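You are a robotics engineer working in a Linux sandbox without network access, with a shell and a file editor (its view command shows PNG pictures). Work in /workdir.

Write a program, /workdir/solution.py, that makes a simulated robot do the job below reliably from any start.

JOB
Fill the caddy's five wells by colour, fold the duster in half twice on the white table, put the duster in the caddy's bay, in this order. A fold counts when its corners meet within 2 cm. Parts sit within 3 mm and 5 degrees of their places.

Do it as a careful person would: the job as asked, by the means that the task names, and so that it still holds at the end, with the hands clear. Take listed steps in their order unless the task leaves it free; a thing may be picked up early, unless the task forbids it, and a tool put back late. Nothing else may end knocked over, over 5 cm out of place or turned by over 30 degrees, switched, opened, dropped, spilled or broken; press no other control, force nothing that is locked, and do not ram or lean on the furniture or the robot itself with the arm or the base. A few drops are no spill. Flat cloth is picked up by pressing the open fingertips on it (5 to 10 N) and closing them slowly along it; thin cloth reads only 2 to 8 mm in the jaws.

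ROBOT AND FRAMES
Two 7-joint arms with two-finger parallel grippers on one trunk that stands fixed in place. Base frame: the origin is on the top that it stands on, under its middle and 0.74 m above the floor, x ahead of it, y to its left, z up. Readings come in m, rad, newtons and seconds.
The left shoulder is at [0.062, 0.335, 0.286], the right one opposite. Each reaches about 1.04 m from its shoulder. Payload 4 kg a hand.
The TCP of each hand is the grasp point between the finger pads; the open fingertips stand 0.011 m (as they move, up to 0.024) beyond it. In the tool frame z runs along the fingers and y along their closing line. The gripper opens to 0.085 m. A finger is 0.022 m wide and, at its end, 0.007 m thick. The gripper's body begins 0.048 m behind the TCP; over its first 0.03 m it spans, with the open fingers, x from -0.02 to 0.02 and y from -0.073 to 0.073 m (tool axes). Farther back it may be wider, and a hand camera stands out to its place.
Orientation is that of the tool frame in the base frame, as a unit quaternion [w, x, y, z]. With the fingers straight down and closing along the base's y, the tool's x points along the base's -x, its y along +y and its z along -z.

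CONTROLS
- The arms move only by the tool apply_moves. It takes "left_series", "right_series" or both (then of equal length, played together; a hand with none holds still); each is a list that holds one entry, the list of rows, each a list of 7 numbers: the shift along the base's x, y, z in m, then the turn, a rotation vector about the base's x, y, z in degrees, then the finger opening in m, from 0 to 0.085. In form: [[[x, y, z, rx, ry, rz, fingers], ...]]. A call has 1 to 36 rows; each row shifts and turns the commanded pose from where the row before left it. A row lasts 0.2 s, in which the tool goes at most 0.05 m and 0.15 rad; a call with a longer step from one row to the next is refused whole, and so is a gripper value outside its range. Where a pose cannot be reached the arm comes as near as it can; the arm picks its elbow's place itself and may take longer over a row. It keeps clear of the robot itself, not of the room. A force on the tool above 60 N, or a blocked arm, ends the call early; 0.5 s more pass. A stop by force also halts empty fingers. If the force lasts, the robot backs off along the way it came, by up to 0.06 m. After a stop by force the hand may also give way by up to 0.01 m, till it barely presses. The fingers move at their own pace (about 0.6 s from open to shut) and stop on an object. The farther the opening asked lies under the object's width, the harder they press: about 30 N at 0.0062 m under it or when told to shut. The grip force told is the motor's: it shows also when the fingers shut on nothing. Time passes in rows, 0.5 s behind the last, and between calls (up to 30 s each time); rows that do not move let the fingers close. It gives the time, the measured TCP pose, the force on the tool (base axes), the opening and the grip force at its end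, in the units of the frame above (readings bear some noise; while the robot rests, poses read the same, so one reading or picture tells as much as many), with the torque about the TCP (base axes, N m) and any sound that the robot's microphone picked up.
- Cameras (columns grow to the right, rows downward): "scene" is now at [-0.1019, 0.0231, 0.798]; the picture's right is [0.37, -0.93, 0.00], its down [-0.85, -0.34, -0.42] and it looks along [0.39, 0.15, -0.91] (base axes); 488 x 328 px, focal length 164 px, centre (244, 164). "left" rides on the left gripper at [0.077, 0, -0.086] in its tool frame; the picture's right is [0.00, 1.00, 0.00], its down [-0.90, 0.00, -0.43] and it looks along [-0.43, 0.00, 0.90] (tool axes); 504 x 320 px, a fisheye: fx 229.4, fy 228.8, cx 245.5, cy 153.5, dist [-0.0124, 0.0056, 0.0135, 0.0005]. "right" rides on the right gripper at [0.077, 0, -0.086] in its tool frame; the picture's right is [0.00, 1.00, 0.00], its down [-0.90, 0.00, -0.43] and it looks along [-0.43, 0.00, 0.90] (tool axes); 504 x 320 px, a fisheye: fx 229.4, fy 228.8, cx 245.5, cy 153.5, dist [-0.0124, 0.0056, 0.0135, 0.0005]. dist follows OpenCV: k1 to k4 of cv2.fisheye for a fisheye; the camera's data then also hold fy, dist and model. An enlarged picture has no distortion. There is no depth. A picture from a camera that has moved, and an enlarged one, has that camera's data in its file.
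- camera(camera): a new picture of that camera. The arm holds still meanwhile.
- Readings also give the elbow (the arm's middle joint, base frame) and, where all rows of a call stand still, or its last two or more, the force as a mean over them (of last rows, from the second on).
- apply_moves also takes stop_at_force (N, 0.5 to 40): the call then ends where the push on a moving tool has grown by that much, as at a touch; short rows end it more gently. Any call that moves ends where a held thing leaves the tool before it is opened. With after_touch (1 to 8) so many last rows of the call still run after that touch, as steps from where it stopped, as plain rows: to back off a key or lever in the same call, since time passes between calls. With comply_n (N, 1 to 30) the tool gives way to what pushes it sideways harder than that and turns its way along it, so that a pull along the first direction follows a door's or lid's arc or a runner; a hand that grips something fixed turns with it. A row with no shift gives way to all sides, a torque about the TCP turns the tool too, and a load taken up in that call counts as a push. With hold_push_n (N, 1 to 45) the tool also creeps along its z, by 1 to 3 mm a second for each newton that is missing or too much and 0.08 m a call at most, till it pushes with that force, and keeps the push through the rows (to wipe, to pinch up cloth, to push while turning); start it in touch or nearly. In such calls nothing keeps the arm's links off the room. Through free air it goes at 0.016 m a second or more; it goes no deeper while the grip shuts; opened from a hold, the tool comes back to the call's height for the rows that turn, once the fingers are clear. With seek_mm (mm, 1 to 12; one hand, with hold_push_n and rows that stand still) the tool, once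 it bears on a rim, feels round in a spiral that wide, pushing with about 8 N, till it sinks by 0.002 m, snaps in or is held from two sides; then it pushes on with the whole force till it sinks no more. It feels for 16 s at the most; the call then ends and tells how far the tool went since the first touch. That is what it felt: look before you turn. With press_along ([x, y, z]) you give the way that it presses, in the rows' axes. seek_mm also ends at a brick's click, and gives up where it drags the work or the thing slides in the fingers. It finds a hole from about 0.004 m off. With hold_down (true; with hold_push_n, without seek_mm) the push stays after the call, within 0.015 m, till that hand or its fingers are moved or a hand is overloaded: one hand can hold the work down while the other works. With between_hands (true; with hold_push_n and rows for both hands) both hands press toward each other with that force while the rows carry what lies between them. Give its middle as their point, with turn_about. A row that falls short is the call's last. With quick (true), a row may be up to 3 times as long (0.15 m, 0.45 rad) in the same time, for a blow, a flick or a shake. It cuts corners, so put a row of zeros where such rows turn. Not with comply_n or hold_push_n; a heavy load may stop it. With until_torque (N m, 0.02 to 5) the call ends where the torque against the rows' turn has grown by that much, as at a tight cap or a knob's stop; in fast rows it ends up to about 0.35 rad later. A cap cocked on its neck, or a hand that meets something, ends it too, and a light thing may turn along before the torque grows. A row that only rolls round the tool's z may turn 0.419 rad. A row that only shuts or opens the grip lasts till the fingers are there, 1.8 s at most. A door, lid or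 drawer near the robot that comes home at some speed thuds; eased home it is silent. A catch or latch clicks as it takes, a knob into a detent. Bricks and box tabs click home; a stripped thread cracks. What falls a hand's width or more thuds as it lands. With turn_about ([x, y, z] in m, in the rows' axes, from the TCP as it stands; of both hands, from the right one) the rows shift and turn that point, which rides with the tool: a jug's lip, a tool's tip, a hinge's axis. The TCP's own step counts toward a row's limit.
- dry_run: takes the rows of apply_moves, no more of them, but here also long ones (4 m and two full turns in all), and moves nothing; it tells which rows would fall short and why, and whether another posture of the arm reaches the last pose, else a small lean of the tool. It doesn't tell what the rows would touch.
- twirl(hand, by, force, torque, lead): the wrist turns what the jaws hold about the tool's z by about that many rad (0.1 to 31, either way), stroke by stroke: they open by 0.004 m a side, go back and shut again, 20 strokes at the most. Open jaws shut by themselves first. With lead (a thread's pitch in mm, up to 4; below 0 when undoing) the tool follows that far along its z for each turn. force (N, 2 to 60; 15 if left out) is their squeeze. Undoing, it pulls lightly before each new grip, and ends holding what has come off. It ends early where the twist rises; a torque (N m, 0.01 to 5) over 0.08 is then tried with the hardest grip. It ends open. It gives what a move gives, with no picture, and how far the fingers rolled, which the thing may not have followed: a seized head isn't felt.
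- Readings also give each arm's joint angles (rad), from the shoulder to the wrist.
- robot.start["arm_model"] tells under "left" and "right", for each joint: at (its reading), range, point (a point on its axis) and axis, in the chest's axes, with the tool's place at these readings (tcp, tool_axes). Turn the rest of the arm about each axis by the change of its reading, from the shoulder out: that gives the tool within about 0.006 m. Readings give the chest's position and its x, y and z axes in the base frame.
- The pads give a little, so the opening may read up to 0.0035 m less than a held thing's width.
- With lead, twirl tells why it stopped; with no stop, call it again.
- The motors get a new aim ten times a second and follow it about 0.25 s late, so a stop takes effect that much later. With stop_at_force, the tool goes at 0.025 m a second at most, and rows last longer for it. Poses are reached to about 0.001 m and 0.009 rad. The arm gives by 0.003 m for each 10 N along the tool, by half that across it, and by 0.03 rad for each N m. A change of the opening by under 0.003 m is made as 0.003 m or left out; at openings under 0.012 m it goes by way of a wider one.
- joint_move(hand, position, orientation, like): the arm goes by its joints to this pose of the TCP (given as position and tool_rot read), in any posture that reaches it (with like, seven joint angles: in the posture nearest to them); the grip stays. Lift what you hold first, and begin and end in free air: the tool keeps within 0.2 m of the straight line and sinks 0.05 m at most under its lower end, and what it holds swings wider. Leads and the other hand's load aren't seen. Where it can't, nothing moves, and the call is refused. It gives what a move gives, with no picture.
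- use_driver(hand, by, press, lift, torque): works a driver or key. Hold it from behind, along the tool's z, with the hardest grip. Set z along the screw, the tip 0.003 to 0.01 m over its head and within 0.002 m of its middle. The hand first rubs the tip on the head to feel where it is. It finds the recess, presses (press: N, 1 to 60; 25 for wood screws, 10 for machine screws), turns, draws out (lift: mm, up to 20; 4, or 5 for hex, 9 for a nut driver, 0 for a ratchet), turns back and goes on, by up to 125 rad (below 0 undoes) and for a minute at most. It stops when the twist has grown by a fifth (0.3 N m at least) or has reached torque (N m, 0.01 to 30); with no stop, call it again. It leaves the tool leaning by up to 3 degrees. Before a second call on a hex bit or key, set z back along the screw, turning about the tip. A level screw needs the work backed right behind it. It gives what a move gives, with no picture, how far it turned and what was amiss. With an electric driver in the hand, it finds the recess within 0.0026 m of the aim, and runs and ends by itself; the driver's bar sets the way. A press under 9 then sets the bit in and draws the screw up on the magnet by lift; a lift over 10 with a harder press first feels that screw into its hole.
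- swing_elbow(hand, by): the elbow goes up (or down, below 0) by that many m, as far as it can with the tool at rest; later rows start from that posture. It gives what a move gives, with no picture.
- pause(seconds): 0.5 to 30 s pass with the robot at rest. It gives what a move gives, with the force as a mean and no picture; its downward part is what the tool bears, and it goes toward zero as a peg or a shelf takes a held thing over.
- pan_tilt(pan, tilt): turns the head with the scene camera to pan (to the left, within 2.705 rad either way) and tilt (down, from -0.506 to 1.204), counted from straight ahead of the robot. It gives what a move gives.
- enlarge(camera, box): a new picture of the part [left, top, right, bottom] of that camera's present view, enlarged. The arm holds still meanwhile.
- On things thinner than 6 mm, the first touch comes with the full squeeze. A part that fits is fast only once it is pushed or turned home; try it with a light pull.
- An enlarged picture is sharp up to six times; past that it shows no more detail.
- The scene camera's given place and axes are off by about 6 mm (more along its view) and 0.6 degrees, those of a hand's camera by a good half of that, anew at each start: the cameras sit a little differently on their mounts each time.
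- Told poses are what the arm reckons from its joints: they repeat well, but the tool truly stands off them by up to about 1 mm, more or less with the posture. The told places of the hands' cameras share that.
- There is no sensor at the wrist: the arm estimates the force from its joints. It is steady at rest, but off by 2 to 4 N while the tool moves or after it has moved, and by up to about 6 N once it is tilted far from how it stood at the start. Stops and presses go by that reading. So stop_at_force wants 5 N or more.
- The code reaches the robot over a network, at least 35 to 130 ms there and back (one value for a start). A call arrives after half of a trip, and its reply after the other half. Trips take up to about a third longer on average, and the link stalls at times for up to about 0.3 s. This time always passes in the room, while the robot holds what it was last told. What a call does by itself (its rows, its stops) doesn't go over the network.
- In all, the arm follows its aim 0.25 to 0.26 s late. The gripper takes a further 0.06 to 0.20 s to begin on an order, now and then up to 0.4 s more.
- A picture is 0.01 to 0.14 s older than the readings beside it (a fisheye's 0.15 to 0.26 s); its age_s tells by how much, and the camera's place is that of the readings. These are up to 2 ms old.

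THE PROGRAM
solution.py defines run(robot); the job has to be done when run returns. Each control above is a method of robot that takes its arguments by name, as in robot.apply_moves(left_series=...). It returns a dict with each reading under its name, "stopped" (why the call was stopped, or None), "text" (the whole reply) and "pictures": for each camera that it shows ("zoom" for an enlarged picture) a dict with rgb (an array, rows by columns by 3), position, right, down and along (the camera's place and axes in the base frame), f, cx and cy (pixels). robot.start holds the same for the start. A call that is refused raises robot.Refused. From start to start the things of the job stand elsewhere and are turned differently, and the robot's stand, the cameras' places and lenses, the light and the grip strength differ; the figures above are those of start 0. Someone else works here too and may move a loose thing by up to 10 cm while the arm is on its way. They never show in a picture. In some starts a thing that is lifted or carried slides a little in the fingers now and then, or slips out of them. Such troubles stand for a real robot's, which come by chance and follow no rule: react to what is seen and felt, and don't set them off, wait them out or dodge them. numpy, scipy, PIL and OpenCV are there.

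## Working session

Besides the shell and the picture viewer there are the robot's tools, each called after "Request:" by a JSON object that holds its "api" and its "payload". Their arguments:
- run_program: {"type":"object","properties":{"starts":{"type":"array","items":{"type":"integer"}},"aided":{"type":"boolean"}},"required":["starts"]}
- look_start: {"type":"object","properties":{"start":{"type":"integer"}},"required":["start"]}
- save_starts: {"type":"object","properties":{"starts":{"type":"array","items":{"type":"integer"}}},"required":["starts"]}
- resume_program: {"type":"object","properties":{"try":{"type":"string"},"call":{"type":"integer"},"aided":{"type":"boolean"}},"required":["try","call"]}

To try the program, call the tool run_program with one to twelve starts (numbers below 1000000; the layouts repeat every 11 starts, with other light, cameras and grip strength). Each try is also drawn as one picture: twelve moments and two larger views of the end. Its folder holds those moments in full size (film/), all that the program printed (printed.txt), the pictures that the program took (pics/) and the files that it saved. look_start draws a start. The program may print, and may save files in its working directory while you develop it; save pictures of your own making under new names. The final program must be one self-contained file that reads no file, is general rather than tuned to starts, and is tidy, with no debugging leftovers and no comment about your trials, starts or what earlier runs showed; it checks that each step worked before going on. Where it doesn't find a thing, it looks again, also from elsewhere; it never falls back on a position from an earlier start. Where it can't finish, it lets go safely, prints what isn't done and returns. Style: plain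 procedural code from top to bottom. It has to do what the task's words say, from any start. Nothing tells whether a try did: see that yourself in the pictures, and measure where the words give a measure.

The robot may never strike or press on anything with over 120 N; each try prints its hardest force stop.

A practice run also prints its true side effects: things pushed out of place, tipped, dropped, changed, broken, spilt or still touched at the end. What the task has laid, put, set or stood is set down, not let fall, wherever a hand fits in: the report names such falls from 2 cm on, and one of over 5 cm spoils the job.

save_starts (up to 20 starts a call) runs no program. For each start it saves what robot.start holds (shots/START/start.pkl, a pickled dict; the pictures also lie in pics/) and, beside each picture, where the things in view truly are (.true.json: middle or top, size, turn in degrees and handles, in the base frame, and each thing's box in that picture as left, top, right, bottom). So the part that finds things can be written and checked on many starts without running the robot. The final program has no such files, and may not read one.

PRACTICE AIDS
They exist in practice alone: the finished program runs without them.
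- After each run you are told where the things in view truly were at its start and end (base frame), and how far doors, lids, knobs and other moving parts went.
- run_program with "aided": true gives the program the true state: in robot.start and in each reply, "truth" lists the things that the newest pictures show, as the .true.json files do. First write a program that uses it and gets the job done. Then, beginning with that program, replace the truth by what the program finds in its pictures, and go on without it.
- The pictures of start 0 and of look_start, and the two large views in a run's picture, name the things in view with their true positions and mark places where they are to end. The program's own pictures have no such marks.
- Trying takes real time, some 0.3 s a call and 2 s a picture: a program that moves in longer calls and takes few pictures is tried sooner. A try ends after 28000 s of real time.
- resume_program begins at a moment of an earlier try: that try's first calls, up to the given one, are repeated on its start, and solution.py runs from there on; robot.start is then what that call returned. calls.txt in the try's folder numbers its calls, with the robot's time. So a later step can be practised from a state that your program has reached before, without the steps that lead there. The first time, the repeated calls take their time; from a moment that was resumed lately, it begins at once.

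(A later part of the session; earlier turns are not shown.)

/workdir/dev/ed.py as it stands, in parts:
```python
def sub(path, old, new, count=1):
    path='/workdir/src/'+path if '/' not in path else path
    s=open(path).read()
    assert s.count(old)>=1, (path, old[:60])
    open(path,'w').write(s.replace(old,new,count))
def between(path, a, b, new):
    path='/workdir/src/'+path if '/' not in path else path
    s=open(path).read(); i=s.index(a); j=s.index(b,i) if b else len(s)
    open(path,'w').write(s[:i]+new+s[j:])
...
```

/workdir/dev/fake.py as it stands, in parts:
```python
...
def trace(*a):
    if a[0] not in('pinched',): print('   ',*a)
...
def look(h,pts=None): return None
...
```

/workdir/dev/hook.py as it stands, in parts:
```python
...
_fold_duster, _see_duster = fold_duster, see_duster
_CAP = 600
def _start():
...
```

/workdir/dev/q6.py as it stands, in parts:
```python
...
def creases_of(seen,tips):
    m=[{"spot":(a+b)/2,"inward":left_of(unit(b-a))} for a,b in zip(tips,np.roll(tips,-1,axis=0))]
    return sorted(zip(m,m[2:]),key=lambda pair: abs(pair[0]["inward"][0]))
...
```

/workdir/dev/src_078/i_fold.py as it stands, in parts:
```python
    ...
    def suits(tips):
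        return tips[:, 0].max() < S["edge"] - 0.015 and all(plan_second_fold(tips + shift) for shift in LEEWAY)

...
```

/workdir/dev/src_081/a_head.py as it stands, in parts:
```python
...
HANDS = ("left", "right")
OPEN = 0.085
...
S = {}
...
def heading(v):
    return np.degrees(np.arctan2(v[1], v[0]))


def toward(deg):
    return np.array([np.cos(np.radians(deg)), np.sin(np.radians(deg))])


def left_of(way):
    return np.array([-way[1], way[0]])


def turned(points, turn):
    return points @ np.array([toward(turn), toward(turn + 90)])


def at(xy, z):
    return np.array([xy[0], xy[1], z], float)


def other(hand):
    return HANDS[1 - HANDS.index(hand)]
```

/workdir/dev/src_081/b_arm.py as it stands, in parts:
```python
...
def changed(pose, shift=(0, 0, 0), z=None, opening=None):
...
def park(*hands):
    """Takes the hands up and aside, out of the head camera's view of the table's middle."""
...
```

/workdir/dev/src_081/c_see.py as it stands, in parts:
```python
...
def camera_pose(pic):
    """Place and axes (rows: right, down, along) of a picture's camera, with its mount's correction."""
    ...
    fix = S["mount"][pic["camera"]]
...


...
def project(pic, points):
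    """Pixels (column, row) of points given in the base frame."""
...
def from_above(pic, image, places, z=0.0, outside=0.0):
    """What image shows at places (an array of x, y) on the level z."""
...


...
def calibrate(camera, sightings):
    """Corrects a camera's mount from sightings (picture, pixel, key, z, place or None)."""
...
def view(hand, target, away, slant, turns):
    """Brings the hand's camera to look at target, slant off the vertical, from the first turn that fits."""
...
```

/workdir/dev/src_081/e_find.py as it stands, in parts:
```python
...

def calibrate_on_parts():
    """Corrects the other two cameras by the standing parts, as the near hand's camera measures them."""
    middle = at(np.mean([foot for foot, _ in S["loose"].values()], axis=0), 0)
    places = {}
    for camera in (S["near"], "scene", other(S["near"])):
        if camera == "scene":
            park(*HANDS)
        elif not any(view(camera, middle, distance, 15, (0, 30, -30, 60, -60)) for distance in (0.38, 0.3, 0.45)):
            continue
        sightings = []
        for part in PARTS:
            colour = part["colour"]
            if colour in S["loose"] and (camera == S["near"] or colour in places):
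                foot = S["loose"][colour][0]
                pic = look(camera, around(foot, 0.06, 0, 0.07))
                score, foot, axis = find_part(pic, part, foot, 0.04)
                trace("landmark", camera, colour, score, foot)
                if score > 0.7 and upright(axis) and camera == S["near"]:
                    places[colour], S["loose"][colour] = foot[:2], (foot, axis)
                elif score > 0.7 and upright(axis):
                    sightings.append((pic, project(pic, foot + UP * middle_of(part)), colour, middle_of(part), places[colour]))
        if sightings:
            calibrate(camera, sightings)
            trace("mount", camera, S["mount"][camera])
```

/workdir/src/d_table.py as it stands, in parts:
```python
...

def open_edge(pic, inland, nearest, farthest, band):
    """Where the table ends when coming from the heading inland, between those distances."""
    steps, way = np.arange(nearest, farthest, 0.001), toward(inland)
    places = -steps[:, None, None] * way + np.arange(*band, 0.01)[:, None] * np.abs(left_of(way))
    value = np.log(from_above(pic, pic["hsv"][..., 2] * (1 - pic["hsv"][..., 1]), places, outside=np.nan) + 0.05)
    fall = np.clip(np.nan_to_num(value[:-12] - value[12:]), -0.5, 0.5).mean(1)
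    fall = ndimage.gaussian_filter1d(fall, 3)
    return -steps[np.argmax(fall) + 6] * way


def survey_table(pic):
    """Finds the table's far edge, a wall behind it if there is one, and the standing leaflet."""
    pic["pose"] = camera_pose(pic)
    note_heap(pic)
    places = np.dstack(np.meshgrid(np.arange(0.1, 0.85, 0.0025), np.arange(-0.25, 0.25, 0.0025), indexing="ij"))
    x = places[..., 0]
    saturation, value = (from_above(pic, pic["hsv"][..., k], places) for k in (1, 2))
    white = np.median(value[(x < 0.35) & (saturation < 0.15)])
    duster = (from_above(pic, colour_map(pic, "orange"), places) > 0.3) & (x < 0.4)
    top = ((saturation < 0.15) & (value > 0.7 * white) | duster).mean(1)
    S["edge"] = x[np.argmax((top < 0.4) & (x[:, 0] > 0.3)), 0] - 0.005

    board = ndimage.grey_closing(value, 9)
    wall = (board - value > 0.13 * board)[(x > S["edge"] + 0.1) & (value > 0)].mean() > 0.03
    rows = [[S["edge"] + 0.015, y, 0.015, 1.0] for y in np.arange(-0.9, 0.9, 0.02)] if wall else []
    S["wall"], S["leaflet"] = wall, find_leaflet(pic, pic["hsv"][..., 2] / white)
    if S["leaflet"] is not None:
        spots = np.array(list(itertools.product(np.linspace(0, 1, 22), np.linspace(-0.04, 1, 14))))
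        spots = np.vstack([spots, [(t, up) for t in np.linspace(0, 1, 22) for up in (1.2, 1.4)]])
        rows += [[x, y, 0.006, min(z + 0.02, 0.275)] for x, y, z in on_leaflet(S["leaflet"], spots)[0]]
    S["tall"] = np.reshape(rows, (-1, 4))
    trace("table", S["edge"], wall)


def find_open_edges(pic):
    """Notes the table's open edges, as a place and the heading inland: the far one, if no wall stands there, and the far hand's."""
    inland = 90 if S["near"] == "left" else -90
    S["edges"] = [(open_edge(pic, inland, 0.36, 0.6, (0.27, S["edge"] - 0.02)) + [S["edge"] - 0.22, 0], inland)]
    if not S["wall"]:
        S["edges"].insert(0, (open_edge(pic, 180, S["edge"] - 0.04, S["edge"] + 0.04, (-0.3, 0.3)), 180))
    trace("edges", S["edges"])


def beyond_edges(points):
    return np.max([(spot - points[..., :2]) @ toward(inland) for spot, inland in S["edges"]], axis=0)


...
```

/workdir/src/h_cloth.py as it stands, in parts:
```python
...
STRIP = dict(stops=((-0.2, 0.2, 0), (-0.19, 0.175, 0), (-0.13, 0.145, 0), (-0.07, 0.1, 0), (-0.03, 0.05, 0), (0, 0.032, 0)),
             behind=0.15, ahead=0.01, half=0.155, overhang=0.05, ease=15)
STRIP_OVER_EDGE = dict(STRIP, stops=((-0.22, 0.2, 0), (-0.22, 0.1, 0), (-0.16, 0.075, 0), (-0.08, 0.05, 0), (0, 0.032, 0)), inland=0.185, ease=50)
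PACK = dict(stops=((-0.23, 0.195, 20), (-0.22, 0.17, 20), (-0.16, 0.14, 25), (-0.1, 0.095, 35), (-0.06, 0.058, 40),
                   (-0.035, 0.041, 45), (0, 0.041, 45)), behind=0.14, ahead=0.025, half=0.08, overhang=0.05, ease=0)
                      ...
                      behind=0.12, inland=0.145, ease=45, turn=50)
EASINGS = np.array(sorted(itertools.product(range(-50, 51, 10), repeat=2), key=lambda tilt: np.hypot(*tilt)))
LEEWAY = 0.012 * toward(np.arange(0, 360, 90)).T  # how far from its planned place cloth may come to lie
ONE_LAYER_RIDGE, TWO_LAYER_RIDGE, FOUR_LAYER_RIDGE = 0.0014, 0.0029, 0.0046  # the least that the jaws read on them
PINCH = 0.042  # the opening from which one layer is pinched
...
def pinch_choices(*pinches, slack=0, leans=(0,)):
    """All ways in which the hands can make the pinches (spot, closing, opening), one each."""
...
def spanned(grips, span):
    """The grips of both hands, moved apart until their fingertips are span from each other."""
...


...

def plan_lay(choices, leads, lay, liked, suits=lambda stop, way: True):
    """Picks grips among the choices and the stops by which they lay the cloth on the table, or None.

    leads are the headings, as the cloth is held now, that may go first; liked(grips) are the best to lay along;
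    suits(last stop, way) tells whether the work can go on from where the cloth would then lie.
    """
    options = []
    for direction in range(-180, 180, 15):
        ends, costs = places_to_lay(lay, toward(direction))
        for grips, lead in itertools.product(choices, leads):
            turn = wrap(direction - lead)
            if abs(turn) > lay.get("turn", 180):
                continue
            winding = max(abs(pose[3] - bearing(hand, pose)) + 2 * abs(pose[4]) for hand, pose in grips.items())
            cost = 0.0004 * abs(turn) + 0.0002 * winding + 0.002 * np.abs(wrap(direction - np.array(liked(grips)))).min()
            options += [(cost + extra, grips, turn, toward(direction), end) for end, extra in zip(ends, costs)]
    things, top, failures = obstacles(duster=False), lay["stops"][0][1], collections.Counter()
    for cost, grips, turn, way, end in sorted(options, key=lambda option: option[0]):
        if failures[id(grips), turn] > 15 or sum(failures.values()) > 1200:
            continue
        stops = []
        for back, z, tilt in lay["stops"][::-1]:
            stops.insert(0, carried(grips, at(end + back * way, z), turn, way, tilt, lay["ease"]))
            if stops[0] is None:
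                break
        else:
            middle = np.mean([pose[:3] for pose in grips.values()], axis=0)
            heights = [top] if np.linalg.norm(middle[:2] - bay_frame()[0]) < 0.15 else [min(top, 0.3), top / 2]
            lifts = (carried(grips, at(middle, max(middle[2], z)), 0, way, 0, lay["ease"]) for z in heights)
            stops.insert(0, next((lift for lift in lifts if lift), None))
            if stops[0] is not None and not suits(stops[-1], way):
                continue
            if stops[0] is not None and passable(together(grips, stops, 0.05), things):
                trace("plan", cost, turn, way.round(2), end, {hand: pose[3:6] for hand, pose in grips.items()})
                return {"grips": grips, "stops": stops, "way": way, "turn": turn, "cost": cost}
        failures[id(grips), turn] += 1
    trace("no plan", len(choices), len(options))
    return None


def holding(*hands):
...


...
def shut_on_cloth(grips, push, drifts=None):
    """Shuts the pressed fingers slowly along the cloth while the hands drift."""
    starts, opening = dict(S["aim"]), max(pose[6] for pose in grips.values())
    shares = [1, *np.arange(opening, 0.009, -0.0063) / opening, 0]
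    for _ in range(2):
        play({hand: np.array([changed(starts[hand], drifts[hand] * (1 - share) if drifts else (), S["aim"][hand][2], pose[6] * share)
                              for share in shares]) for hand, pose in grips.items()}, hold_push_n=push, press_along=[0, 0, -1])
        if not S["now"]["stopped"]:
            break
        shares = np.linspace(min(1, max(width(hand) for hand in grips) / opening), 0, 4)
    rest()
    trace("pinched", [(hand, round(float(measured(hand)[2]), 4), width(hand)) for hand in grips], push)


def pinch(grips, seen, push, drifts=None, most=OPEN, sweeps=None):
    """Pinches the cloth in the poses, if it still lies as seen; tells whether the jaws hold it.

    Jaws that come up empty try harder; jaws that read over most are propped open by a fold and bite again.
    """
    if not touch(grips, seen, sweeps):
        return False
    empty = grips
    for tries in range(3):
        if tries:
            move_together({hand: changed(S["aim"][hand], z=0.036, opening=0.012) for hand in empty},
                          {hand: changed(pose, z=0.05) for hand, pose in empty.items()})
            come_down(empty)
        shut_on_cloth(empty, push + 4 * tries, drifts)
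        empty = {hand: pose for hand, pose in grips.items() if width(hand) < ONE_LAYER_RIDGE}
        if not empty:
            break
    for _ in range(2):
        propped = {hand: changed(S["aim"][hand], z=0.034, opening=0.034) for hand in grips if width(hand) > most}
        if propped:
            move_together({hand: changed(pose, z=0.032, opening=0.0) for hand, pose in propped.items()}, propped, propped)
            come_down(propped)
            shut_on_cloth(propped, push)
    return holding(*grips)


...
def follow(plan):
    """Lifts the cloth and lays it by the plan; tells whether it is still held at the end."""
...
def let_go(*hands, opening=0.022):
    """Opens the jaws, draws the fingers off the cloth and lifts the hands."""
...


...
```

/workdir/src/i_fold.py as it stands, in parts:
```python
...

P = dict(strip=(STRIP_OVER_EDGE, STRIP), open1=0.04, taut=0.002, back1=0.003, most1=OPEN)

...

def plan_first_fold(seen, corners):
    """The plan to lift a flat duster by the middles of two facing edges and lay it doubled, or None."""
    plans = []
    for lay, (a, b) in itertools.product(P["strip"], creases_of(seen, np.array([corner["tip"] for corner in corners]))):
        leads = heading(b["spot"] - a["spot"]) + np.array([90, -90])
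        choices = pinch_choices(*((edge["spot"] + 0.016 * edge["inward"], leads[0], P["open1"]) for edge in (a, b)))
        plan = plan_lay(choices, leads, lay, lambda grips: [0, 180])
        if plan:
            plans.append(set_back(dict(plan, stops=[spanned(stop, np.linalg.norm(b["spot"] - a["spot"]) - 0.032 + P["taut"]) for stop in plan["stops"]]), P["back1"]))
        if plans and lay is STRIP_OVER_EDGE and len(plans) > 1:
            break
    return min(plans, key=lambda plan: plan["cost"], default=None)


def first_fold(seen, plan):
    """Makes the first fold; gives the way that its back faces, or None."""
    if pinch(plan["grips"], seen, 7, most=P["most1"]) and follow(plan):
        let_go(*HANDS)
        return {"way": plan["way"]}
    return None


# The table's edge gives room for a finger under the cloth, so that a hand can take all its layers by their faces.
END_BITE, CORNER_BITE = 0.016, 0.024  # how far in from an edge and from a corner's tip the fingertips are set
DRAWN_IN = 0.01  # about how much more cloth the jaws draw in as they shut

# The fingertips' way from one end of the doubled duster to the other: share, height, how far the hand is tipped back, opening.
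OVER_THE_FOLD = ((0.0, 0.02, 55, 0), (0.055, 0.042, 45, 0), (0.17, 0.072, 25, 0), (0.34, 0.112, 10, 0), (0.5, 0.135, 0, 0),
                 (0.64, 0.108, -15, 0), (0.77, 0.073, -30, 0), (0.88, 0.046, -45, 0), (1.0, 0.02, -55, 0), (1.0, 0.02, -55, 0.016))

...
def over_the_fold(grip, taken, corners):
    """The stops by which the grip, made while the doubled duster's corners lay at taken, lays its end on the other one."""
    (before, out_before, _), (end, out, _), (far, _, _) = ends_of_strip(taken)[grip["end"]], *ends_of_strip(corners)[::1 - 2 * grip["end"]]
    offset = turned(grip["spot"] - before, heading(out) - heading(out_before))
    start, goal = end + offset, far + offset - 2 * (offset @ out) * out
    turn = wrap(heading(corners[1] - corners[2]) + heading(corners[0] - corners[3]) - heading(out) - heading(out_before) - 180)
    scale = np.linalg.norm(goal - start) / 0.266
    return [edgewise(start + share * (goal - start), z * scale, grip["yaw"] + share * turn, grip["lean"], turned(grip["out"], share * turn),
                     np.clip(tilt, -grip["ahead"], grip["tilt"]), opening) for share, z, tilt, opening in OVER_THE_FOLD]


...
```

```bash
cd /workdir && cat > /tmp/p.py <<'EOF'
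exec(open('/workdir/dev/ed.py').read())
E,D='e_find.py','d_table.py'
sub(E,'''    """Corrects the other two cameras by the standing parts, as the near hand's camera measures them."""''',
 '''    """Corrects the other two cameras by the standing parts, as the near hand's camera measures them; gives the head's sightings."""''')
sub(E,'''    for camera in (S["near"], "scene", other(S["near"])):
        if camera == "scene":''','''    for camera in (S["near"], other(S["near"]), "scene"):
        if camera == "scene":''')
sub(E,'''            trace("mount", camera, S["mount"][camera])
''','''            trace("mount", camera, S["mount"][camera])
    return sightings
''')
between(D,'def open_edge(','def survey_table','''def open_edge(pic, inland, nearest, farthest, band):
    """Where, in the middle of the band, the table ends when coming from the heading inland, between those distances."""
    steps, way = np.arange(nearest, farthest, 0.001), toward(inland)
    places = -steps[:, None, None] * way + np.linspace(*band, 25)[:, None] * np.abs(left_of(way))
    value = np.log(from_above(pic, pic["hsv"][..., 2] * (1 - pic["hsv"][..., 1]), places, outside=np.nan) + 0.05)
    fall = np.clip(np.nan_to_num(value[:-12] - value[12:]), -0.5, 0.5).mean(1)
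    return places[np.argmax(ndimage.gaussian_filter1d(fall, 3)) + 6].mean(0)


''')
between(D,'def find_open_edges(','def beyond_edges','''def find_open_edges(pic, sightings):
    """Notes the table's open edges, as a place and the heading inland: the far one, if no wall stands there, and the far hand's.

    That hand's camera measures its edge too, which adds to the sightings by which the head's camera is corrected.
    """
    hand, inland, band = other(S["near"]), 90 if S["near"] == "left" else -90, (0.27, S["edge"] - 0.02)
    pic["pose"] = camera_pose(pic)
    side = open_edge(pic, inland, 0.36, 0.6, band)
    if view(hand, at(side + 0.02 * toward(inland), 0), 0.38, 10, (0, 30, -30, 60, -60)):
        exact = open_edge(look(hand), inland, abs(side[1]) - 0.03, abs(side[1]) + 0.03, band)
        trace("side", side, exact)
        calibrate("scene", sightings + [(pic, project(pic, at(side, 0)), "edge", 0.0, exact)] * 4)
        side = exact
        trace("mount", S["mount"]["scene"], open_edge(pic, inland, 0.36, 0.6, band))
    park(hand)
    survey_table(pic)
    S["edges"] = [(np.array([S["edge"] - 0.22, side[1]]), inland)]
    if not S["wall"]:
        S["edges"].insert(0, (open_edge(pic, 180, S["edge"] - 0.04, S["edge"] + 0.04, (-0.3, 0.3)), 180))
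    trace("edges", S["edges"])


''')
sub(Z,'''        calibrate_on_parts()
        survey_table(table)
        find_open_edges(table)
''','''        find_open_edges(table, calibrate_on_parts())
''')
sub(I,"start, goal = end + offset, far + offset - 2 * (offset @ out) * out","start, goal = end + offset, far + offset + (0.005 - 2 * offset @ out) * out")
between(I,'P = dict(strip','# The table\'s edge gives room','''def plan_first_fold(seen, corners):
    """The plan to lift a flat duster by the middles of two facing edges and lay it doubled, or None.

    The pinches sit a little in the half that ends on top, which has the shorter way round the fold.
    """
    for lay in (STRIP_OVER_EDGE, STRIP):
        plans = []
        for a, b in creases_of(seen, np.array([corner["tip"] for corner in corners])):
            leads, span = heading(b["spot"] - a["spot"]) + np.array([90, -90]), np.linalg.norm(b["spot"] - a["spot"]) - 0.03
            choices = pinch_choices(*((edge["spot"] + 0.016 * edge["inward"], leads[0], 0.04) for edge in (a, b)))
            plan = plan_lay(choices, leads, lay, lambda grips: [0, 180])
            if plan:
                shift = -0.003 * turned(plan["way"], -plan["turn"])
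                plans.append(dict(plan, stops=[spanned(stop, span) for stop in plan["stops"]],
                                  grips={hand: changed(pose, shift) for hand, pose in plan["grips"].items()}))
        if plans:
            return min(plans, key=lambda plan: plan["cost"])
    return None


def first_fold(seen, plan):
    """Makes the first fold; gives the way that its back faces, or None."""
    if pinch(plan["grips"], seen, 7) and follow(plan):
        let_go(*HANDS)
        return {"way": plan["way"]}
    return None


''')
between(H,'PACK = dict','EASINGS =','')
sub(H,'ONE_LAYER_RIDGE, TWO_LAYER_RIDGE, FOUR_LAYER_RIDGE = 0.0014, 0.0029, 0.0046  # the least that the jaws read on them','RIDGE = 0.0014  # the least that the jaws read on a ridge of cloth')
sub(H,'ONE_LAYER_RIDGE','RIDGE')
sub(H,', liked, suits=lambda stop, way: True):',', liked):')
sub(H,'''liked(grips) are the best to lay along;
    suits(last stop, way) tells whether the work can go on from where the cloth would then lie.
''','''liked(grips) are the best to lay along.
''')
sub(H,'''            if abs(turn) > lay.get("turn", 180):
                continue
''','')
sub(H,'''            if stops[0] is not None and not suits(stops[-1], way):
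                continue
''','')
sub(H,'drifts=None, most=OPEN, sweeps=None):','drifts=None, sweeps=None):')
sub(H,'''tells whether the jaws hold it.

    Jaws that come up empty try harder; jaws that read over most are propped open by a fold and bite again.
    """''','''tells whether the jaws hold it. Empty jaws try harder."""''')
between(H,'    for _ in range(2):\n        propped','    return holding(*grips)','')
sub('/workdir/dev/hook.py','_CAP = 600','_CAP = 900')
EOF
python3 /tmp/p.py && grep -n "calibrate_on_parts\|S\[\"heap\"\]\|note_heap" src/*.py && ./build.sh && sed -i 's/^    S\["edges"\] = .*/    S["edges"] = [(np.array([S["edge"]-0.22, 0.45]), -90)] if S["wall"] else [(np.array([S["edge"], 0.0]), 180), (np.array([S["edge"]-0.22, -0.5 if S["edge"]<0.46 else -0.4]), 90)]/' dev/fake.py && timeout 500 python3 dev/q6.py 074_start25 072_start13 2>&1 | cut -c1-220
```

```text
src/d_table.py:8:    rows = [S["tall"], S["heap"]] if duster else [S["tall"]]
src/d_table.py:28:def note_heap(pic):
src/d_table.py:33:    S["heap"] = np.column_stack([places, np.full(len(places), 0.012), np.full(len(places), 0.075)])
src/d_table.py:84:    note_heap(pic)
src/e_find.py:224:        note_heap(pic)
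src/e_find.py:274:def calibrate_on_parts():
src/f_wells.py:53:                    ways.append((min(gap, gap_to_things(path, S["heap"]) + 0.01, 0.03) - turning * 2e-5, pose))
src/z_run.py:39:        find_open_edges(table, calibrate_on_parts())
2796 solution.py
074_start25 0.43750000000000033 False [0.27  0.527]
    plan 0.07167164338124014 0.0 [-1. -0.] [ 0.253 -0.   ] {'right': array([90., 10.,  0.]), 'left': array([-90.,  10.,   0.])}
    plan 0.11198552658565622 -90.0 [-1. -0.] [ 0.253 -0.   ] {'left': array([-0.,  0.,  0.]), 'right': array([-0.,  0.,  0.])}
 fold1 6 0.1
[{'l': [-90.0, 10.0, 0.0], 'r': [90.0, 10.0, 0.0]}, {'l': [-90.0, 10.0, 0.0], 'r': [90.0, 10.0, 0.0]}, {'l': [-90.0, 10.0, 0.0], 'r': [90.0, 10.0, 0.0]}]
    slide right [ 0.32 -0.  ] [ 0.365 -0.367] 0.0
 slide True 0.4
 fold2 right [[0.378, -0.526, 0.034, 0.0, 0.0, 55.0, 0.0], [0.378, -0.37, 0.162, 0.0, 0.0, 0.0, 0.0], [0.378, -0.214, 0.034, 0.0, 0.0, -55.0, 0.0]] 0.1
    second right [ 0.378 -0.506] [ 0. -1.] 55 0 55
    taken 0.0035
    slide right [ 0.365 -0.29 ] [ 0.371 -0.231] -20.0
 slide True 0.5
[  0.435  -0.198   0.042 -52.62   -8.537 -55.928   0.08 ] [  0.346  -0.236   0.238 -65.    -15.      0.      0.   ]
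    taken 0.0035
    bite 0.033999999999951944
    over the bay [0.706 0.708] 0.0035 [  0.326   0.591   0.043 -34.22  -10.545 -45.993   0.   ]
{'way': array([0.706, 0.708])} 0.6
    slide right [ 0.365 -0.29 ] [ 0.371 -0.231] -110.0
 slide True 1.0
[  0.435  -0.198   0.042 -52.62   -8.537 -55.928   0.08 ] [  0.346  -0.236   0.238 -65.    -15.      0.      0.   ]
    taken 0.0035
    bite 0.03399999999995188
    over the bay [0.706 0.708] 0.0035 [  0.326   0.591   0.043 -34.22  -10.545 -45.993   0.   ]
{'way': array([0.706, 0.708])} 0.6
072_start13 0.6100000000000004 True [ 0.076 -0.571]
    plan 0.5687158271245576 -90.0 [ 0. -1.] [0.36  0.265] {'right': array([90.,  0.,  0.]), 'left': array([90.,  0.,  0.])}
    no plan 0 0
 fold1 6 0.2
[{'l': [0.0, 0.0, 0.0], 'r': [0.0, 10.0, 30.0]}, {'l': [0.0, 0.0, 0.0], 'r': [0.0, 10.0, 20.0]}, {'l': [0.0, 0.0, 0.0], 'r': [0.0, 10.0, 0.0]}]
    slide left [0.362 0.332] [0.362 0.317] 90.0
 slide True 0.1
 fold2 left [[0.35, 0.476, 0.034, 0.0, 0.0, -55.0, 0.0], [0.35, 0.32, 0.162, 0.0, 0.0, 0.0, 0.0], [0.35, 0.164, 0.034, 0.0, 0.0, 55.0, 0.0]] 0.1
    second left [0.35  0.456] [0. 1.] 55 0 55
    taken 0.0035
    slide left [0.362 0.24 ] [0.365 0.395] -90.0
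 slide True 0.1
[  0.34    0.443   0.042  -0.      0.    -55.      0.08 ] [ 0.34   0.346  0.239 -0.     0.     0.     0.   ]
    taken 0.0035
    bite 0.034
    pass (array([ 0.33 ,  0.017,  0.257, 90.   , 45.   ,  0.   ,  0.   ]), array([  0.33 ,  -0.025,   0.284, -90.   ,  15.   ,   0.   ,   0.   ]))
    passed 0.0035
    over the bay [-0.712 -0.702] 0.0035 [  0.021  -0.635   0.043 -34.686  10.545  45.993   0.   ]
{'way': array([-0.712, -0.702])} 1.1
    slide left [0.362 0.24 ] [0.365 0.395] 90.0
 slide True 1.1
[  0.39    0.443   0.042   0.      0.    -55.      0.08 ] [0.39  0.346 0.239 0.    0.    0.    0.   ]
    taken 0.0035
    bite 0.034
    pass (array([  0.33 ,   0.017,   0.257, -90.   , -45.   ,  -0.   ,   0.   ]), array([  0.33 ,  -0.025,   0.284, -90.   ,  15.   ,   0.   ,   0.   ]))
    passed 0.0035
    over the bay [-0.712 -0.702] 0.0035 [  0.021  -0.635   0.043 -34.686  10.545  45.993   0.   ]
{'way': array([-0.712, -0.702])} 1.1
```

Request:
{"api": "run_program", "payload": {"starts": [40,41,42,43,44,45,46,47,48,49,50,52], "aided": true}}

```text
start 40: the program ran to its end; ended at 1562 s after 938 calls; force stops 0; side effects: none; picture: runs/083_start40/film.png
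truly, at the start (base frame, m): glue stick middle [0.264, -0.217, 0.046], turned 178.0 degrees; oil bottle middle [0.276, -0.042, 0.044], turned 107.0 degrees; nozzle tube middle [0.12, -0.145, 0.031], turned 101.0 degrees; paste bottle middle [0.344, -0.031, 0.035], turned 20.0 degrees; grease pot middle [0.243, -0.106, 0.025], turned -117.0 degrees; duster middle [0.244, 0.222, 0.019], its own corners [[0.285, 0.235, 0.001], [0.192, 0.279, 0.001], [0.274, 0.278, 0.025], [0.281, 0.085, 0.001]], 21% lying open; white table top [0.09, 0.2, 0.0], turned -90.0 degrees; caddy's bay top [0.273, 0.525, 0.004], turned -90.0 degrees; care caddy middle [0.24, 0.525, 0.011], turned 90.0 degrees
truly, at the end (base frame, m): glue stick middle [0.143, 0.434, 0.05], turned 49.0 degrees; oil bottle middle [0.145, 0.478, 0.048], turned -123.0 degrees; nozzle tube middle [0.145, 0.52, 0.035], turned 113.0 degrees; paste bottle middle [0.146, 0.56, 0.039], turned 99.0 degrees; grease pot middle [0.146, 0.606, 0.029], turned -66.0 degrees; duster middle [0.28, 0.523, 0.008], its own corners [[0.356, 0.588, 0.012], [0.354, 0.596, 0.005], [0.356, 0.598, 0.009], [0.358, 0.591, 0.01]], 27% lying open; white table top [0.09, 0.2, 0.0], turned -90.0 degrees; caddy's bay top [0.282, 0.521, 0.004], turned -91.0 degrees; care caddy middle [0.25, 0.521, 0.011], turned 89.0 degrees

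start 41: the program ran to its end; ended at 1188 s after 707 calls; force stops 0; side effects: none; picture: runs/083_start41/film.png
truly, at the start (base frame, m): glue stick middle [0.052, 0.071, 0.046], turned -71.0 degrees; oil bottle middle [0.038, -0.105, 0.044], turned -138.0 degrees; nozzle tube middle [0.018, 0.173, 0.031], turned 85.0 degrees; paste bottle middle [0.144, 0.093, 0.035], turned 139.0 degrees; grease pot middle [0.166, 0.221, 0.025], turned -125.0 degrees; duster middle [0.181, -0.198, 0.018], its own corners [[0.146, -0.193, 0.001], [0.191, -0.289, 0.001], [0.112, -0.189, 0.016], [0.256, -0.068, 0.001]], 21% lying open; white table top [0.26, -0.25, 0.0], turned 90.0 degrees; caddy's bay top [0.078, -0.575, 0.004], turned 90.0 degrees; leaflet middle [0.414, -0.446, 0.133], turned -83.0 degrees; care caddy middle [0.11, -0.575, 0.011], turned -90.0 degrees
truly, at the end (base frame, m): glue stick middle [0.216, -0.488, 0.05], turned 139.0 degrees; oil bottle middle [0.216, -0.532, 0.048], turned 125.0 degrees; nozzle tube middle [0.215, -0.574, 0.035], turned 34.0 degrees; paste bottle middle [0.215, -0.615, 0.039], turned 123.0 degrees; grease pot middle [0.216, -0.66, 0.029], turned -146.0 degrees; duster middle [0.379, 0.025, 0.002], its own corners [[0.54, 0.177, 0.006], [0.229, 0.181, 0.001], [0.222, -0.126, 0.004], [0.531, -0.131, 0.009]], 98% lying open; white table top [0.26, -0.25, 0.0], turned 90.0 degrees; caddy's bay top [0.078, -0.576, 0.004], turned 90.0 degrees; leaflet middle [0.414, -0.446, 0.133], turned -83.0 degrees; care caddy middle [0.11, -0.576, 0.011], turned -90.0 degrees
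Not done: practice time is up

start 42: the program ran to its end; ended at 1135 s after 616 calls; force stops 0; side effects: none; picture: runs/083_start42/film.png
truly, at the start (base frame, m): glue stick middle [0.407, 0.006, 0.046], turned 58.0 degrees; oil bottle middle [0.279, 0.029, 0.044], turned 135.0 degrees; nozzle tube middle [0.089, 0.097, 0.031], turned -44.0 degrees; paste bottle middle [0.116, -0.143, 0.035], turned -83.0 degrees; grease pot middle [0.224, -0.139, 0.025], turned -49.0 degrees; duster middle [0.305, 0.26, 0.019], its own corners [[0.35, 0.271, 0.001], [0.277, 0.361, 0.001], [0.365, 0.286, 0.018], [0.252, 0.136, 0.001]], 22% lying open; white table top [0.14, 0.3, 0.0], turned -90.0 degrees; caddy's bay top [0.323, 0.625, 0.004], turned -90.0 degrees; care caddy middle [0.29, 0.625, 0.011], turned 90.0 degrees
truly, at the end (base frame, m): glue stick middle [0.182, 0.542, 0.05], turned -169.0 degrees; grease pot middle [0.184, 0.712, 0.029], turned 111.0 degrees; duster middle [0.345, -0.056, 0.015], its own corners [[0.378, 0.098, 0.011], [0.334, -0.019, 0.001], [0.311, -0.159, 0.002], [0.284, -0.015, 0.008]], 27% lying open; white table top [0.14, 0.3, 0.0], turned -90.0 degrees; caddy's bay top [0.321, 0.628, 0.004], turned -91.0 degrees; care caddy middle [0.288, 0.628, 0.011], turned 89.0 degrees; leaflet middle [-0.057, 0.617, 0.133], turned 103.0 degrees
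Not done: practice time is up

start 43: the program ran to its end; ended at 1158 s after 668 calls; force stops 0; side effects: none; picture: runs/083_start43/film.png
truly, at the start (base frame, m): glue stick middle [0.096, 0.21, 0.046], turned -122.0 degrees; oil bottle middle [0.022, 0.089, 0.044], turned -69.0 degrees; nozzle tube middle [0.336, 0.059, 0.031], turned -142.0 degrees; paste bottle middle [0.186, 0.105, 0.035], turned 133.0 degrees; grease pot middle [0.304, -0.061, 0.025], turned -121.0 degrees; duster middle [0.165, -0.214, 0.019], its own corners [[0.135, -0.237, 0.001], [0.222, -0.288, 0.001], [0.116, -0.268, 0.001], [0.118, -0.106, 0.001]], 21% lying open; white table top [0.26, -0.25, 0.0], turned 90.0 degrees; leaflet middle [0.41, -0.47, 0.133], turned -82.0 degrees; care caddy middle [0.11, -0.575, 0.011], turned -90.0 degrees
truly, at the end (base frame, m): glue stick middle [0.215, -0.489, 0.05], turned -147.0 degrees; oil bottle middle [0.214, -0.531, 0.048], turned 136.0 degrees; nozzle tube middle [0.215, -0.574, 0.035], turned -152.0 degrees; paste bottle middle [0.214, -0.614, 0.039], turned 119.0 degrees; grease pot middle [0.215, -0.658, 0.029], turned -124.0 degrees; duster middle [0.343, 0.337, 0.002], its own corners [[0.502, 0.408, 0.004], [0.502, 0.405, 0.001], [0.189, 0.414, 0.007], [0.195, 0.413, 0.01]], 51% lying open; white table top [0.26, -0.25, 0.0], turned 90.0 degrees; caddy's bay top [0.077, -0.576, 0.004], turned 90.0 degrees; leaflet middle [0.41, -0.47, 0.133], turned -82.0 degrees; care caddy middle [0.11, -0.576, 0.011], turned -90.0 degrees
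Not done: practice time is up

start 44: the program ran to its end; ended at 812 s after 492 calls; force stops 0; side effects: none; picture: runs/083_start44/film.png
truly, at the start (base frame, m): glue stick middle [0.2, -0.156, 0.046], turned 148.0 degrees; oil bottle middle [0.321, -0.166, 0.044], turned 172.0 degrees; nozzle tube middle [0.341, 0.064, 0.031], turned -173.0 degrees; paste bottle middle [0.297, 0.059, 0.035], turned 175.0 degrees; grease pot middle [0.155, -0.233, 0.025], turned 61.0 degrees; duster middle [0.21, 0.152, 0.023], its own corners [[0.247, 0.157, 0.001], [0.182, 0.23, 0.001], [0.243, 0.175, 0.001], [0.152, 0.025, 0.001]], 18% lying open; white table top [0.09, 0.2, 0.0], turned -90.0 degrees; caddy's bay top [0.273, 0.525, 0.004], turned -90.0 degrees; care caddy middle [0.24, 0.525, 0.011], turned 90.0 degrees
truly, at the end (base frame, m): glue stick middle [0.135, 0.435, 0.05], turned -48.0 degrees; oil bottle middle [0.135, 0.478, 0.048], turned -35.0 degrees; nozzle tube middle [0.135, 0.521, 0.035], turned -84.0 degrees; paste bottle middle [0.135, 0.56, 0.039], turned -46.0 degrees; grease pot middle [0.134, 0.606, 0.029], turned 157.0 degrees; duster middle [0.273, 0.522, 0.009], its own corners [[0.341, 0.598, 0.01], [0.352, 0.595, 0.009], [0.351, 0.598, 0.007], [0.335, 0.591, 0.019]], 27% lying open; white table top [0.09, 0.2, 0.0], turned -90.0 degrees; caddy's bay top [0.273, 0.524, 0.004], turned -90.0 degrees; care caddy middle [0.24, 0.524, 0.011], turned 90.0 degrees

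start 45: the program ran to its end; ended at 839 s after 554 calls; force stops 0; side effects: none; picture: runs/083_start45/film.png
truly, at the start (base frame, m): glue stick middle [0.164, -0.013, 0.046], turned -62.0 degrees; oil bottle middle [0.273, -0.199, 0.044], turned -73.0 degrees; nozzle tube middle [0.386, 0.027, 0.031], turned 91.0 degrees; paste bottle middle [0.239, -0.145, 0.035], turned 139.0 degrees; grease pot middle [0.345, -0.156, 0.025], turned 98.0 degrees; duster middle [0.313, 0.157, 0.023], its own corners [[0.365, 0.163, 0.001], [0.3, 0.26, 0.001], [0.365, 0.178, 0.041], [0.243, 0.056, 0.001]], 20% lying open; white table top [0.14, 0.2, 0.0], turned -90.0 degrees; caddy's bay top [0.323, 0.525, 0.004], turned -90.0 degrees; care caddy middle [0.29, 0.525, 0.011], turned 90.0 degrees
truly, at the end (base frame, m): glue stick middle [0.181, 0.444, 0.05], turned 55.0 degrees; oil bottle middle [0.181, 0.487, 0.048], turned 101.0 degrees; nozzle tube middle [0.182, 0.529, 0.035], turned -146.0 degrees; paste bottle middle [0.183, 0.569, 0.039], turned -146.0 degrees; grease pot middle [0.183, 0.614, 0.029], turned -148.0 degrees; duster middle [0.318, 0.53, 0.009], its own corners [[0.399, 0.6, 0.005], [0.378, 0.591, 0.011], [0.395, 0.604, 0.009], [0.401, 0.597, 0.006]], 26% lying open; white table top [0.14, 0.2, 0.0], turned -90.0 degrees; caddy's bay top [0.32, 0.529, 0.004], turned -91.0 degrees; care caddy middle [0.287, 0.529, 0.011], turned 89.0 degrees

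start 46: the program ran to its end; ended at 1180 s after 654 calls; force stops 2, the hardest at 60 N; side effects: none; picture: runs/083_start46/film.png
truly, at the start (base frame, m): glue stick middle [0.101, 0.189, 0.046], turned -61.0 degrees; oil bottle middle [0.393, -0.032, 0.044], turned 77.0 degrees; nozzle tube middle [0.083, 0.021, 0.031], turned 101.0 degrees; paste bottle middle [0.193, 0.009, 0.035], turned 27.0 degrees; grease pot middle [0.304, 0.18, 0.025], turned 8.0 degrees; duster middle [0.121, -0.193, 0.019], its own corners [[0.087, -0.216, 0.001], [0.179, -0.256, 0.001], [0.076, -0.241, 0.001], [0.1, -0.056, 0.001]], 21% lying open; white table top [0.26, -0.25, 0.0], turned 90.0 degrees; caddy's bay top [0.078, -0.575, 0.004], turned 90.0 degrees; leaflet middle [0.429, -0.343, 0.133], turned -80.0 degrees; care caddy middle [0.11, -0.575, 0.011], turned -90.0 degrees
truly, at the end (base frame, m): glue stick middle [0.215, -0.488, 0.05], turned -85.0 degrees; oil bottle middle [0.216, -0.531, 0.048], turned -56.0 degrees; nozzle tube middle [0.214, -0.574, 0.035], turned -12.0 degrees; paste bottle middle [0.214, -0.614, 0.039], turned 4.0 degrees; grease pot middle [0.214, -0.66, 0.029], turned 4.0 degrees; duster middle [0.322, 0.168, 0.002], its own corners [[0.534, 0.237, 0.008], [0.257, 0.374, 0.003], [0.113, 0.103, 0.001], [0.391, -0.042, 0.003]], 98% lying open; white table top [0.26, -0.25, 0.0], turned 90.0 degrees; caddy's bay top [0.077, -0.576, 0.004], turned 90.0 degrees; care caddy middle [0.11, -0.576, 0.011], turned -90.0 degrees; leaflet middle [0.423, -0.36, 0.133], turned -78.0 degrees
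Not done: practice time is up

start 47: the program ran to its end; ended at 1048 s after 611 calls; force stops 0; side effects: none; picture: runs/083_start47/film.png
truly, at the start (base frame, m): glue stick middle [0.175, -0.187, 0.046], turned -120.0 degrees; oil bottle middle [0.348, -0.262, 0.044], turned -55.0 degrees; nozzle tube middle [0.2, -0.097, 0.031], turned 152.0 degrees; paste bottle middle [0.142, -0.119, 0.035], turned 180.0 degrees; grease pot middle [0.17, -0.031, 0.025], turned -135.0 degrees; duster middle [0.239, 0.192, 0.022], its own corners [[0.286, 0.185, 0.001], [0.235, 0.277, 0.001], [0.283, 0.231, 0.066], [0.191, 0.05, 0.001]], 20% lying open; white table top [0.09, 0.2, 0.0], turned -90.0 degrees; caddy's bay top [0.272, 0.525, 0.004], turned -90.0 degrees
truly, at the end (base frame, m): glue stick middle [0.134, 0.435, 0.05], turned 35.0 degrees; oil bottle middle [0.135, 0.479, 0.048], turned 10.0 degrees; nozzle tube middle [0.134, 0.521, 0.035], turned 179.0 degrees; paste bottle middle [0.134, 0.56, 0.039], turned -11.0 degrees; grease pot middle [0.134, 0.606, 0.029], turned 29.0 degrees; duster middle [0.274, 0.527, 0.008], its own corners [[0.349, 0.603, 0.005], [0.345, 0.59, 0.016], [0.35, 0.594, 0.017], [0.35, 0.598, 0.02]], 26% lying open; white table top [0.09, 0.2, 0.0], turned -90.0 degrees; caddy's bay top [0.272, 0.524, 0.004], turned -90.0 degrees; care caddy middle [0.24, 0.524, 0.011], turned 90.0 degrees

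start 48: the program ran to its end; ended at 1185 s after 648 calls; force stops 0; side effects: none; picture: runs/083_start48/film.png
truly, at the start (base frame, m): glue stick middle [0.225, -0.04, 0.046], turned -166.0 degrees; oil bottle middle [0.364, 0.069, 0.044], turned -101.0 degrees; nozzle tube middle [0.066, -0.2, 0.031], turned 100.0 degrees; paste bottle middle [0.392, -0.232, 0.035], turned -137.0 degrees; grease pot middle [0.186, 0.043, 0.025], turned 23.0 degrees; duster middle [0.295, 0.25, 0.021], its own corners [[0.33, 0.265, 0.001], [0.254, 0.355, 0.001], [0.351, 0.279, 0.001], [0.233, 0.133, 0.001]], 24% lying open; white table top [0.14, 0.25, 0.0], turned -90.0 degrees; caddy's bay top [0.323, 0.575, 0.004], turned -90.0 degrees; care caddy middle [0.29, 0.575, 0.011], turned 90.0 degrees
truly, at the end (base frame, m): nozzle tube middle [0.186, 0.568, 0.035], turned -106.0 degrees; grease pot middle [0.186, 0.655, 0.029], turned 172.0 degrees; duster middle [0.32, -0.034, 0.013], its own corners [[0.235, 0.047, 0.001], [0.328, 0.096, 0.001], [0.434, 0.037, 0.001], [0.302, -0.234, 0.007]], 42% lying open; white table top [0.14, 0.25, 0.0], turned -90.0 degrees; caddy's bay top [0.323, 0.573, 0.004], turned -90.0 degrees; care caddy middle [0.291, 0.573, 0.011], turned 90.0 degrees
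Not done: practice time is up

start 49: the program ran to its end; ended at 977 s after 573 calls; force stops 0; side effects: none; picture: runs/083_start49/film.png
truly, at the start (base frame, m): glue stick middle [0.399, -0.113, 0.046], turned 24.0 degrees; oil bottle middle [0.136, -0.067, 0.044], turned 113.0 degrees; nozzle tube middle [0.057, -0.186, 0.031], turned -156.0 degrees; paste bottle middle [0.291, -0.051, 0.035], turned 125.0 degrees; grease pot middle [0.36, -0.196, 0.025], turned 2.0 degrees; duster middle [0.194, 0.183, 0.02], its own corners [[0.241, 0.183, 0.001], [0.206, 0.267, 0.001], [0.252, 0.182, 0.009], [0.159, 0.054, 0.001]], 22% lying open; white table top [0.09, 0.2, 0.0], turned -90.0 degrees; caddy's bay top [0.272, 0.525, 0.004], turned -90.0 degrees; care caddy middle [0.24, 0.525, 0.011], turned 90.0 degrees
truly, at the end (base frame, m): glue stick middle [0.133, 0.443, 0.05], turned 122.0 degrees; oil bottle middle [0.134, 0.487, 0.048], turned -79.0 degrees; nozzle tube middle [0.135, 0.529, 0.035], turned -81.0 degrees; paste bottle middle [0.135, 0.569, 0.039], turned -86.0 degrees; grease pot middle [0.136, 0.615, 0.029], turned 149.0 degrees; duster middle [0.275, 0.529, 0.008], its own corners [[0.354, 0.602, 0.009], [0.354, 0.596, 0.007], [0.353, 0.598, 0.005], [0.352, 0.589, 0.015]], 26% lying open; white table top [0.09, 0.2, 0.0], turned -90.0 degrees; caddy's bay top [0.272, 0.529, 0.004], turned -91.0 degrees; care caddy middle [0.24, 0.529, 0.011], turned 89.0 degrees

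start 50: the program ran to its end; ended at 1162 s after 634 calls; force stops 0; side effects: none; picture: runs/083_start50/film.png
truly, at the start (base frame, m): glue stick middle [0.192, -0.19, 0.046], turned -105.0 degrees; oil bottle middle [0.142, -0.022, 0.044], turned 65.0 degrees; nozzle tube middle [0.192, -0.247, 0.031], turned 102.0 degrees; paste bottle middle [0.303, -0.017, 0.035], turned 100.0 degrees; grease pot middle [0.247, -0.221, 0.025], turned -171.0 degrees; duster middle [0.189, 0.199, 0.027], its own corners [[0.253, 0.183, 0.004], [0.197, 0.267, 0.001], [0.245, 0.222, 0.059], [0.17, 0.071, 0.001]], 21% lying open; white table top [0.09, 0.2, 0.0], turned -90.0 degrees; caddy's bay top [0.272, 0.525, 0.004], turned -90.0 degrees; care caddy middle [0.24, 0.525, 0.011], turned 90.0 degrees
truly, at the end (base frame, m): grease pot middle [0.137, 0.606, 0.029], turned -10.0 degrees; duster middle [0.36, -0.292, 0.004], its own corners [[0.43, -0.226, 0.018], [0.431, -0.217, 0.003], [0.434, -0.212, 0.005], [0.43, -0.222, 0.019]], 26% lying open; white table top [0.09, 0.2, 0.0], turned -90.0 degrees; caddy's bay top [0.273, 0.524, 0.004], turned -90.0 degrees; care caddy middle [0.241, 0.524, 0.011], turned 90.0 degrees
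Not done: practice time is up

start 52: the program ran to its end; ended at 1133 s after 641 calls; force stops 0; side effects: none; picture: runs/083_start52/film.png
truly, at the start (base frame, m): glue stick middle [0.052, 0.071, 0.046], turned -71.0 degrees; oil bottle middle [0.038, -0.105, 0.044], turned -138.0 degrees; nozzle tube middle [0.018, 0.173, 0.031], turned 85.0 degrees; paste bottle middle [0.144, 0.093, 0.035], turned 139.0 degrees; grease pot middle [0.166, 0.221, 0.025], turned -125.0 degrees; duster middle [0.181, -0.198, 0.018], its own corners [[0.146, -0.193, 0.001], [0.191, -0.289, 0.001], [0.112, -0.189, 0.016], [0.256, -0.068, 0.001]], 21% lying open; white table top [0.26, -0.25, 0.0], turned 90.0 degrees; caddy's bay top [0.078, -0.575, 0.004], turned 90.0 degrees; leaflet middle [0.414, -0.447, 0.133], turned -83.0 degrees; care caddy middle [0.11, -0.575, 0.011], turned -90.0 degrees
truly, at the end (base frame, m): glue stick middle [0.215, -0.487, 0.05], turned 138.0 degrees; oil bottle middle [0.215, -0.531, 0.048], turned 126.0 degrees; nozzle tube middle [0.216, -0.573, 0.035], turned 35.0 degrees; paste bottle middle [0.215, -0.613, 0.039], turned 120.0 degrees; grease pot middle [0.216, -0.658, 0.029], turned -144.0 degrees; duster middle [0.065, -0.564, 0.013], its own corners [[-0.004, -0.62, 0.016], [0.001, -0.643, 0.005], [-0.016, -0.634, 0.007], [-0.02, -0.629, 0.005]], 23% lying open; white table top [0.26, -0.25, 0.0], turned 90.0 degrees; caddy's bay top [0.077, -0.575, 0.004], turned 90.0 degrees; care caddy middle [0.11, -0.575, 0.011], turned -90.0 degrees; leaflet middle [0.414, -0.447, 0.133], turned -83.0 degrees
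```

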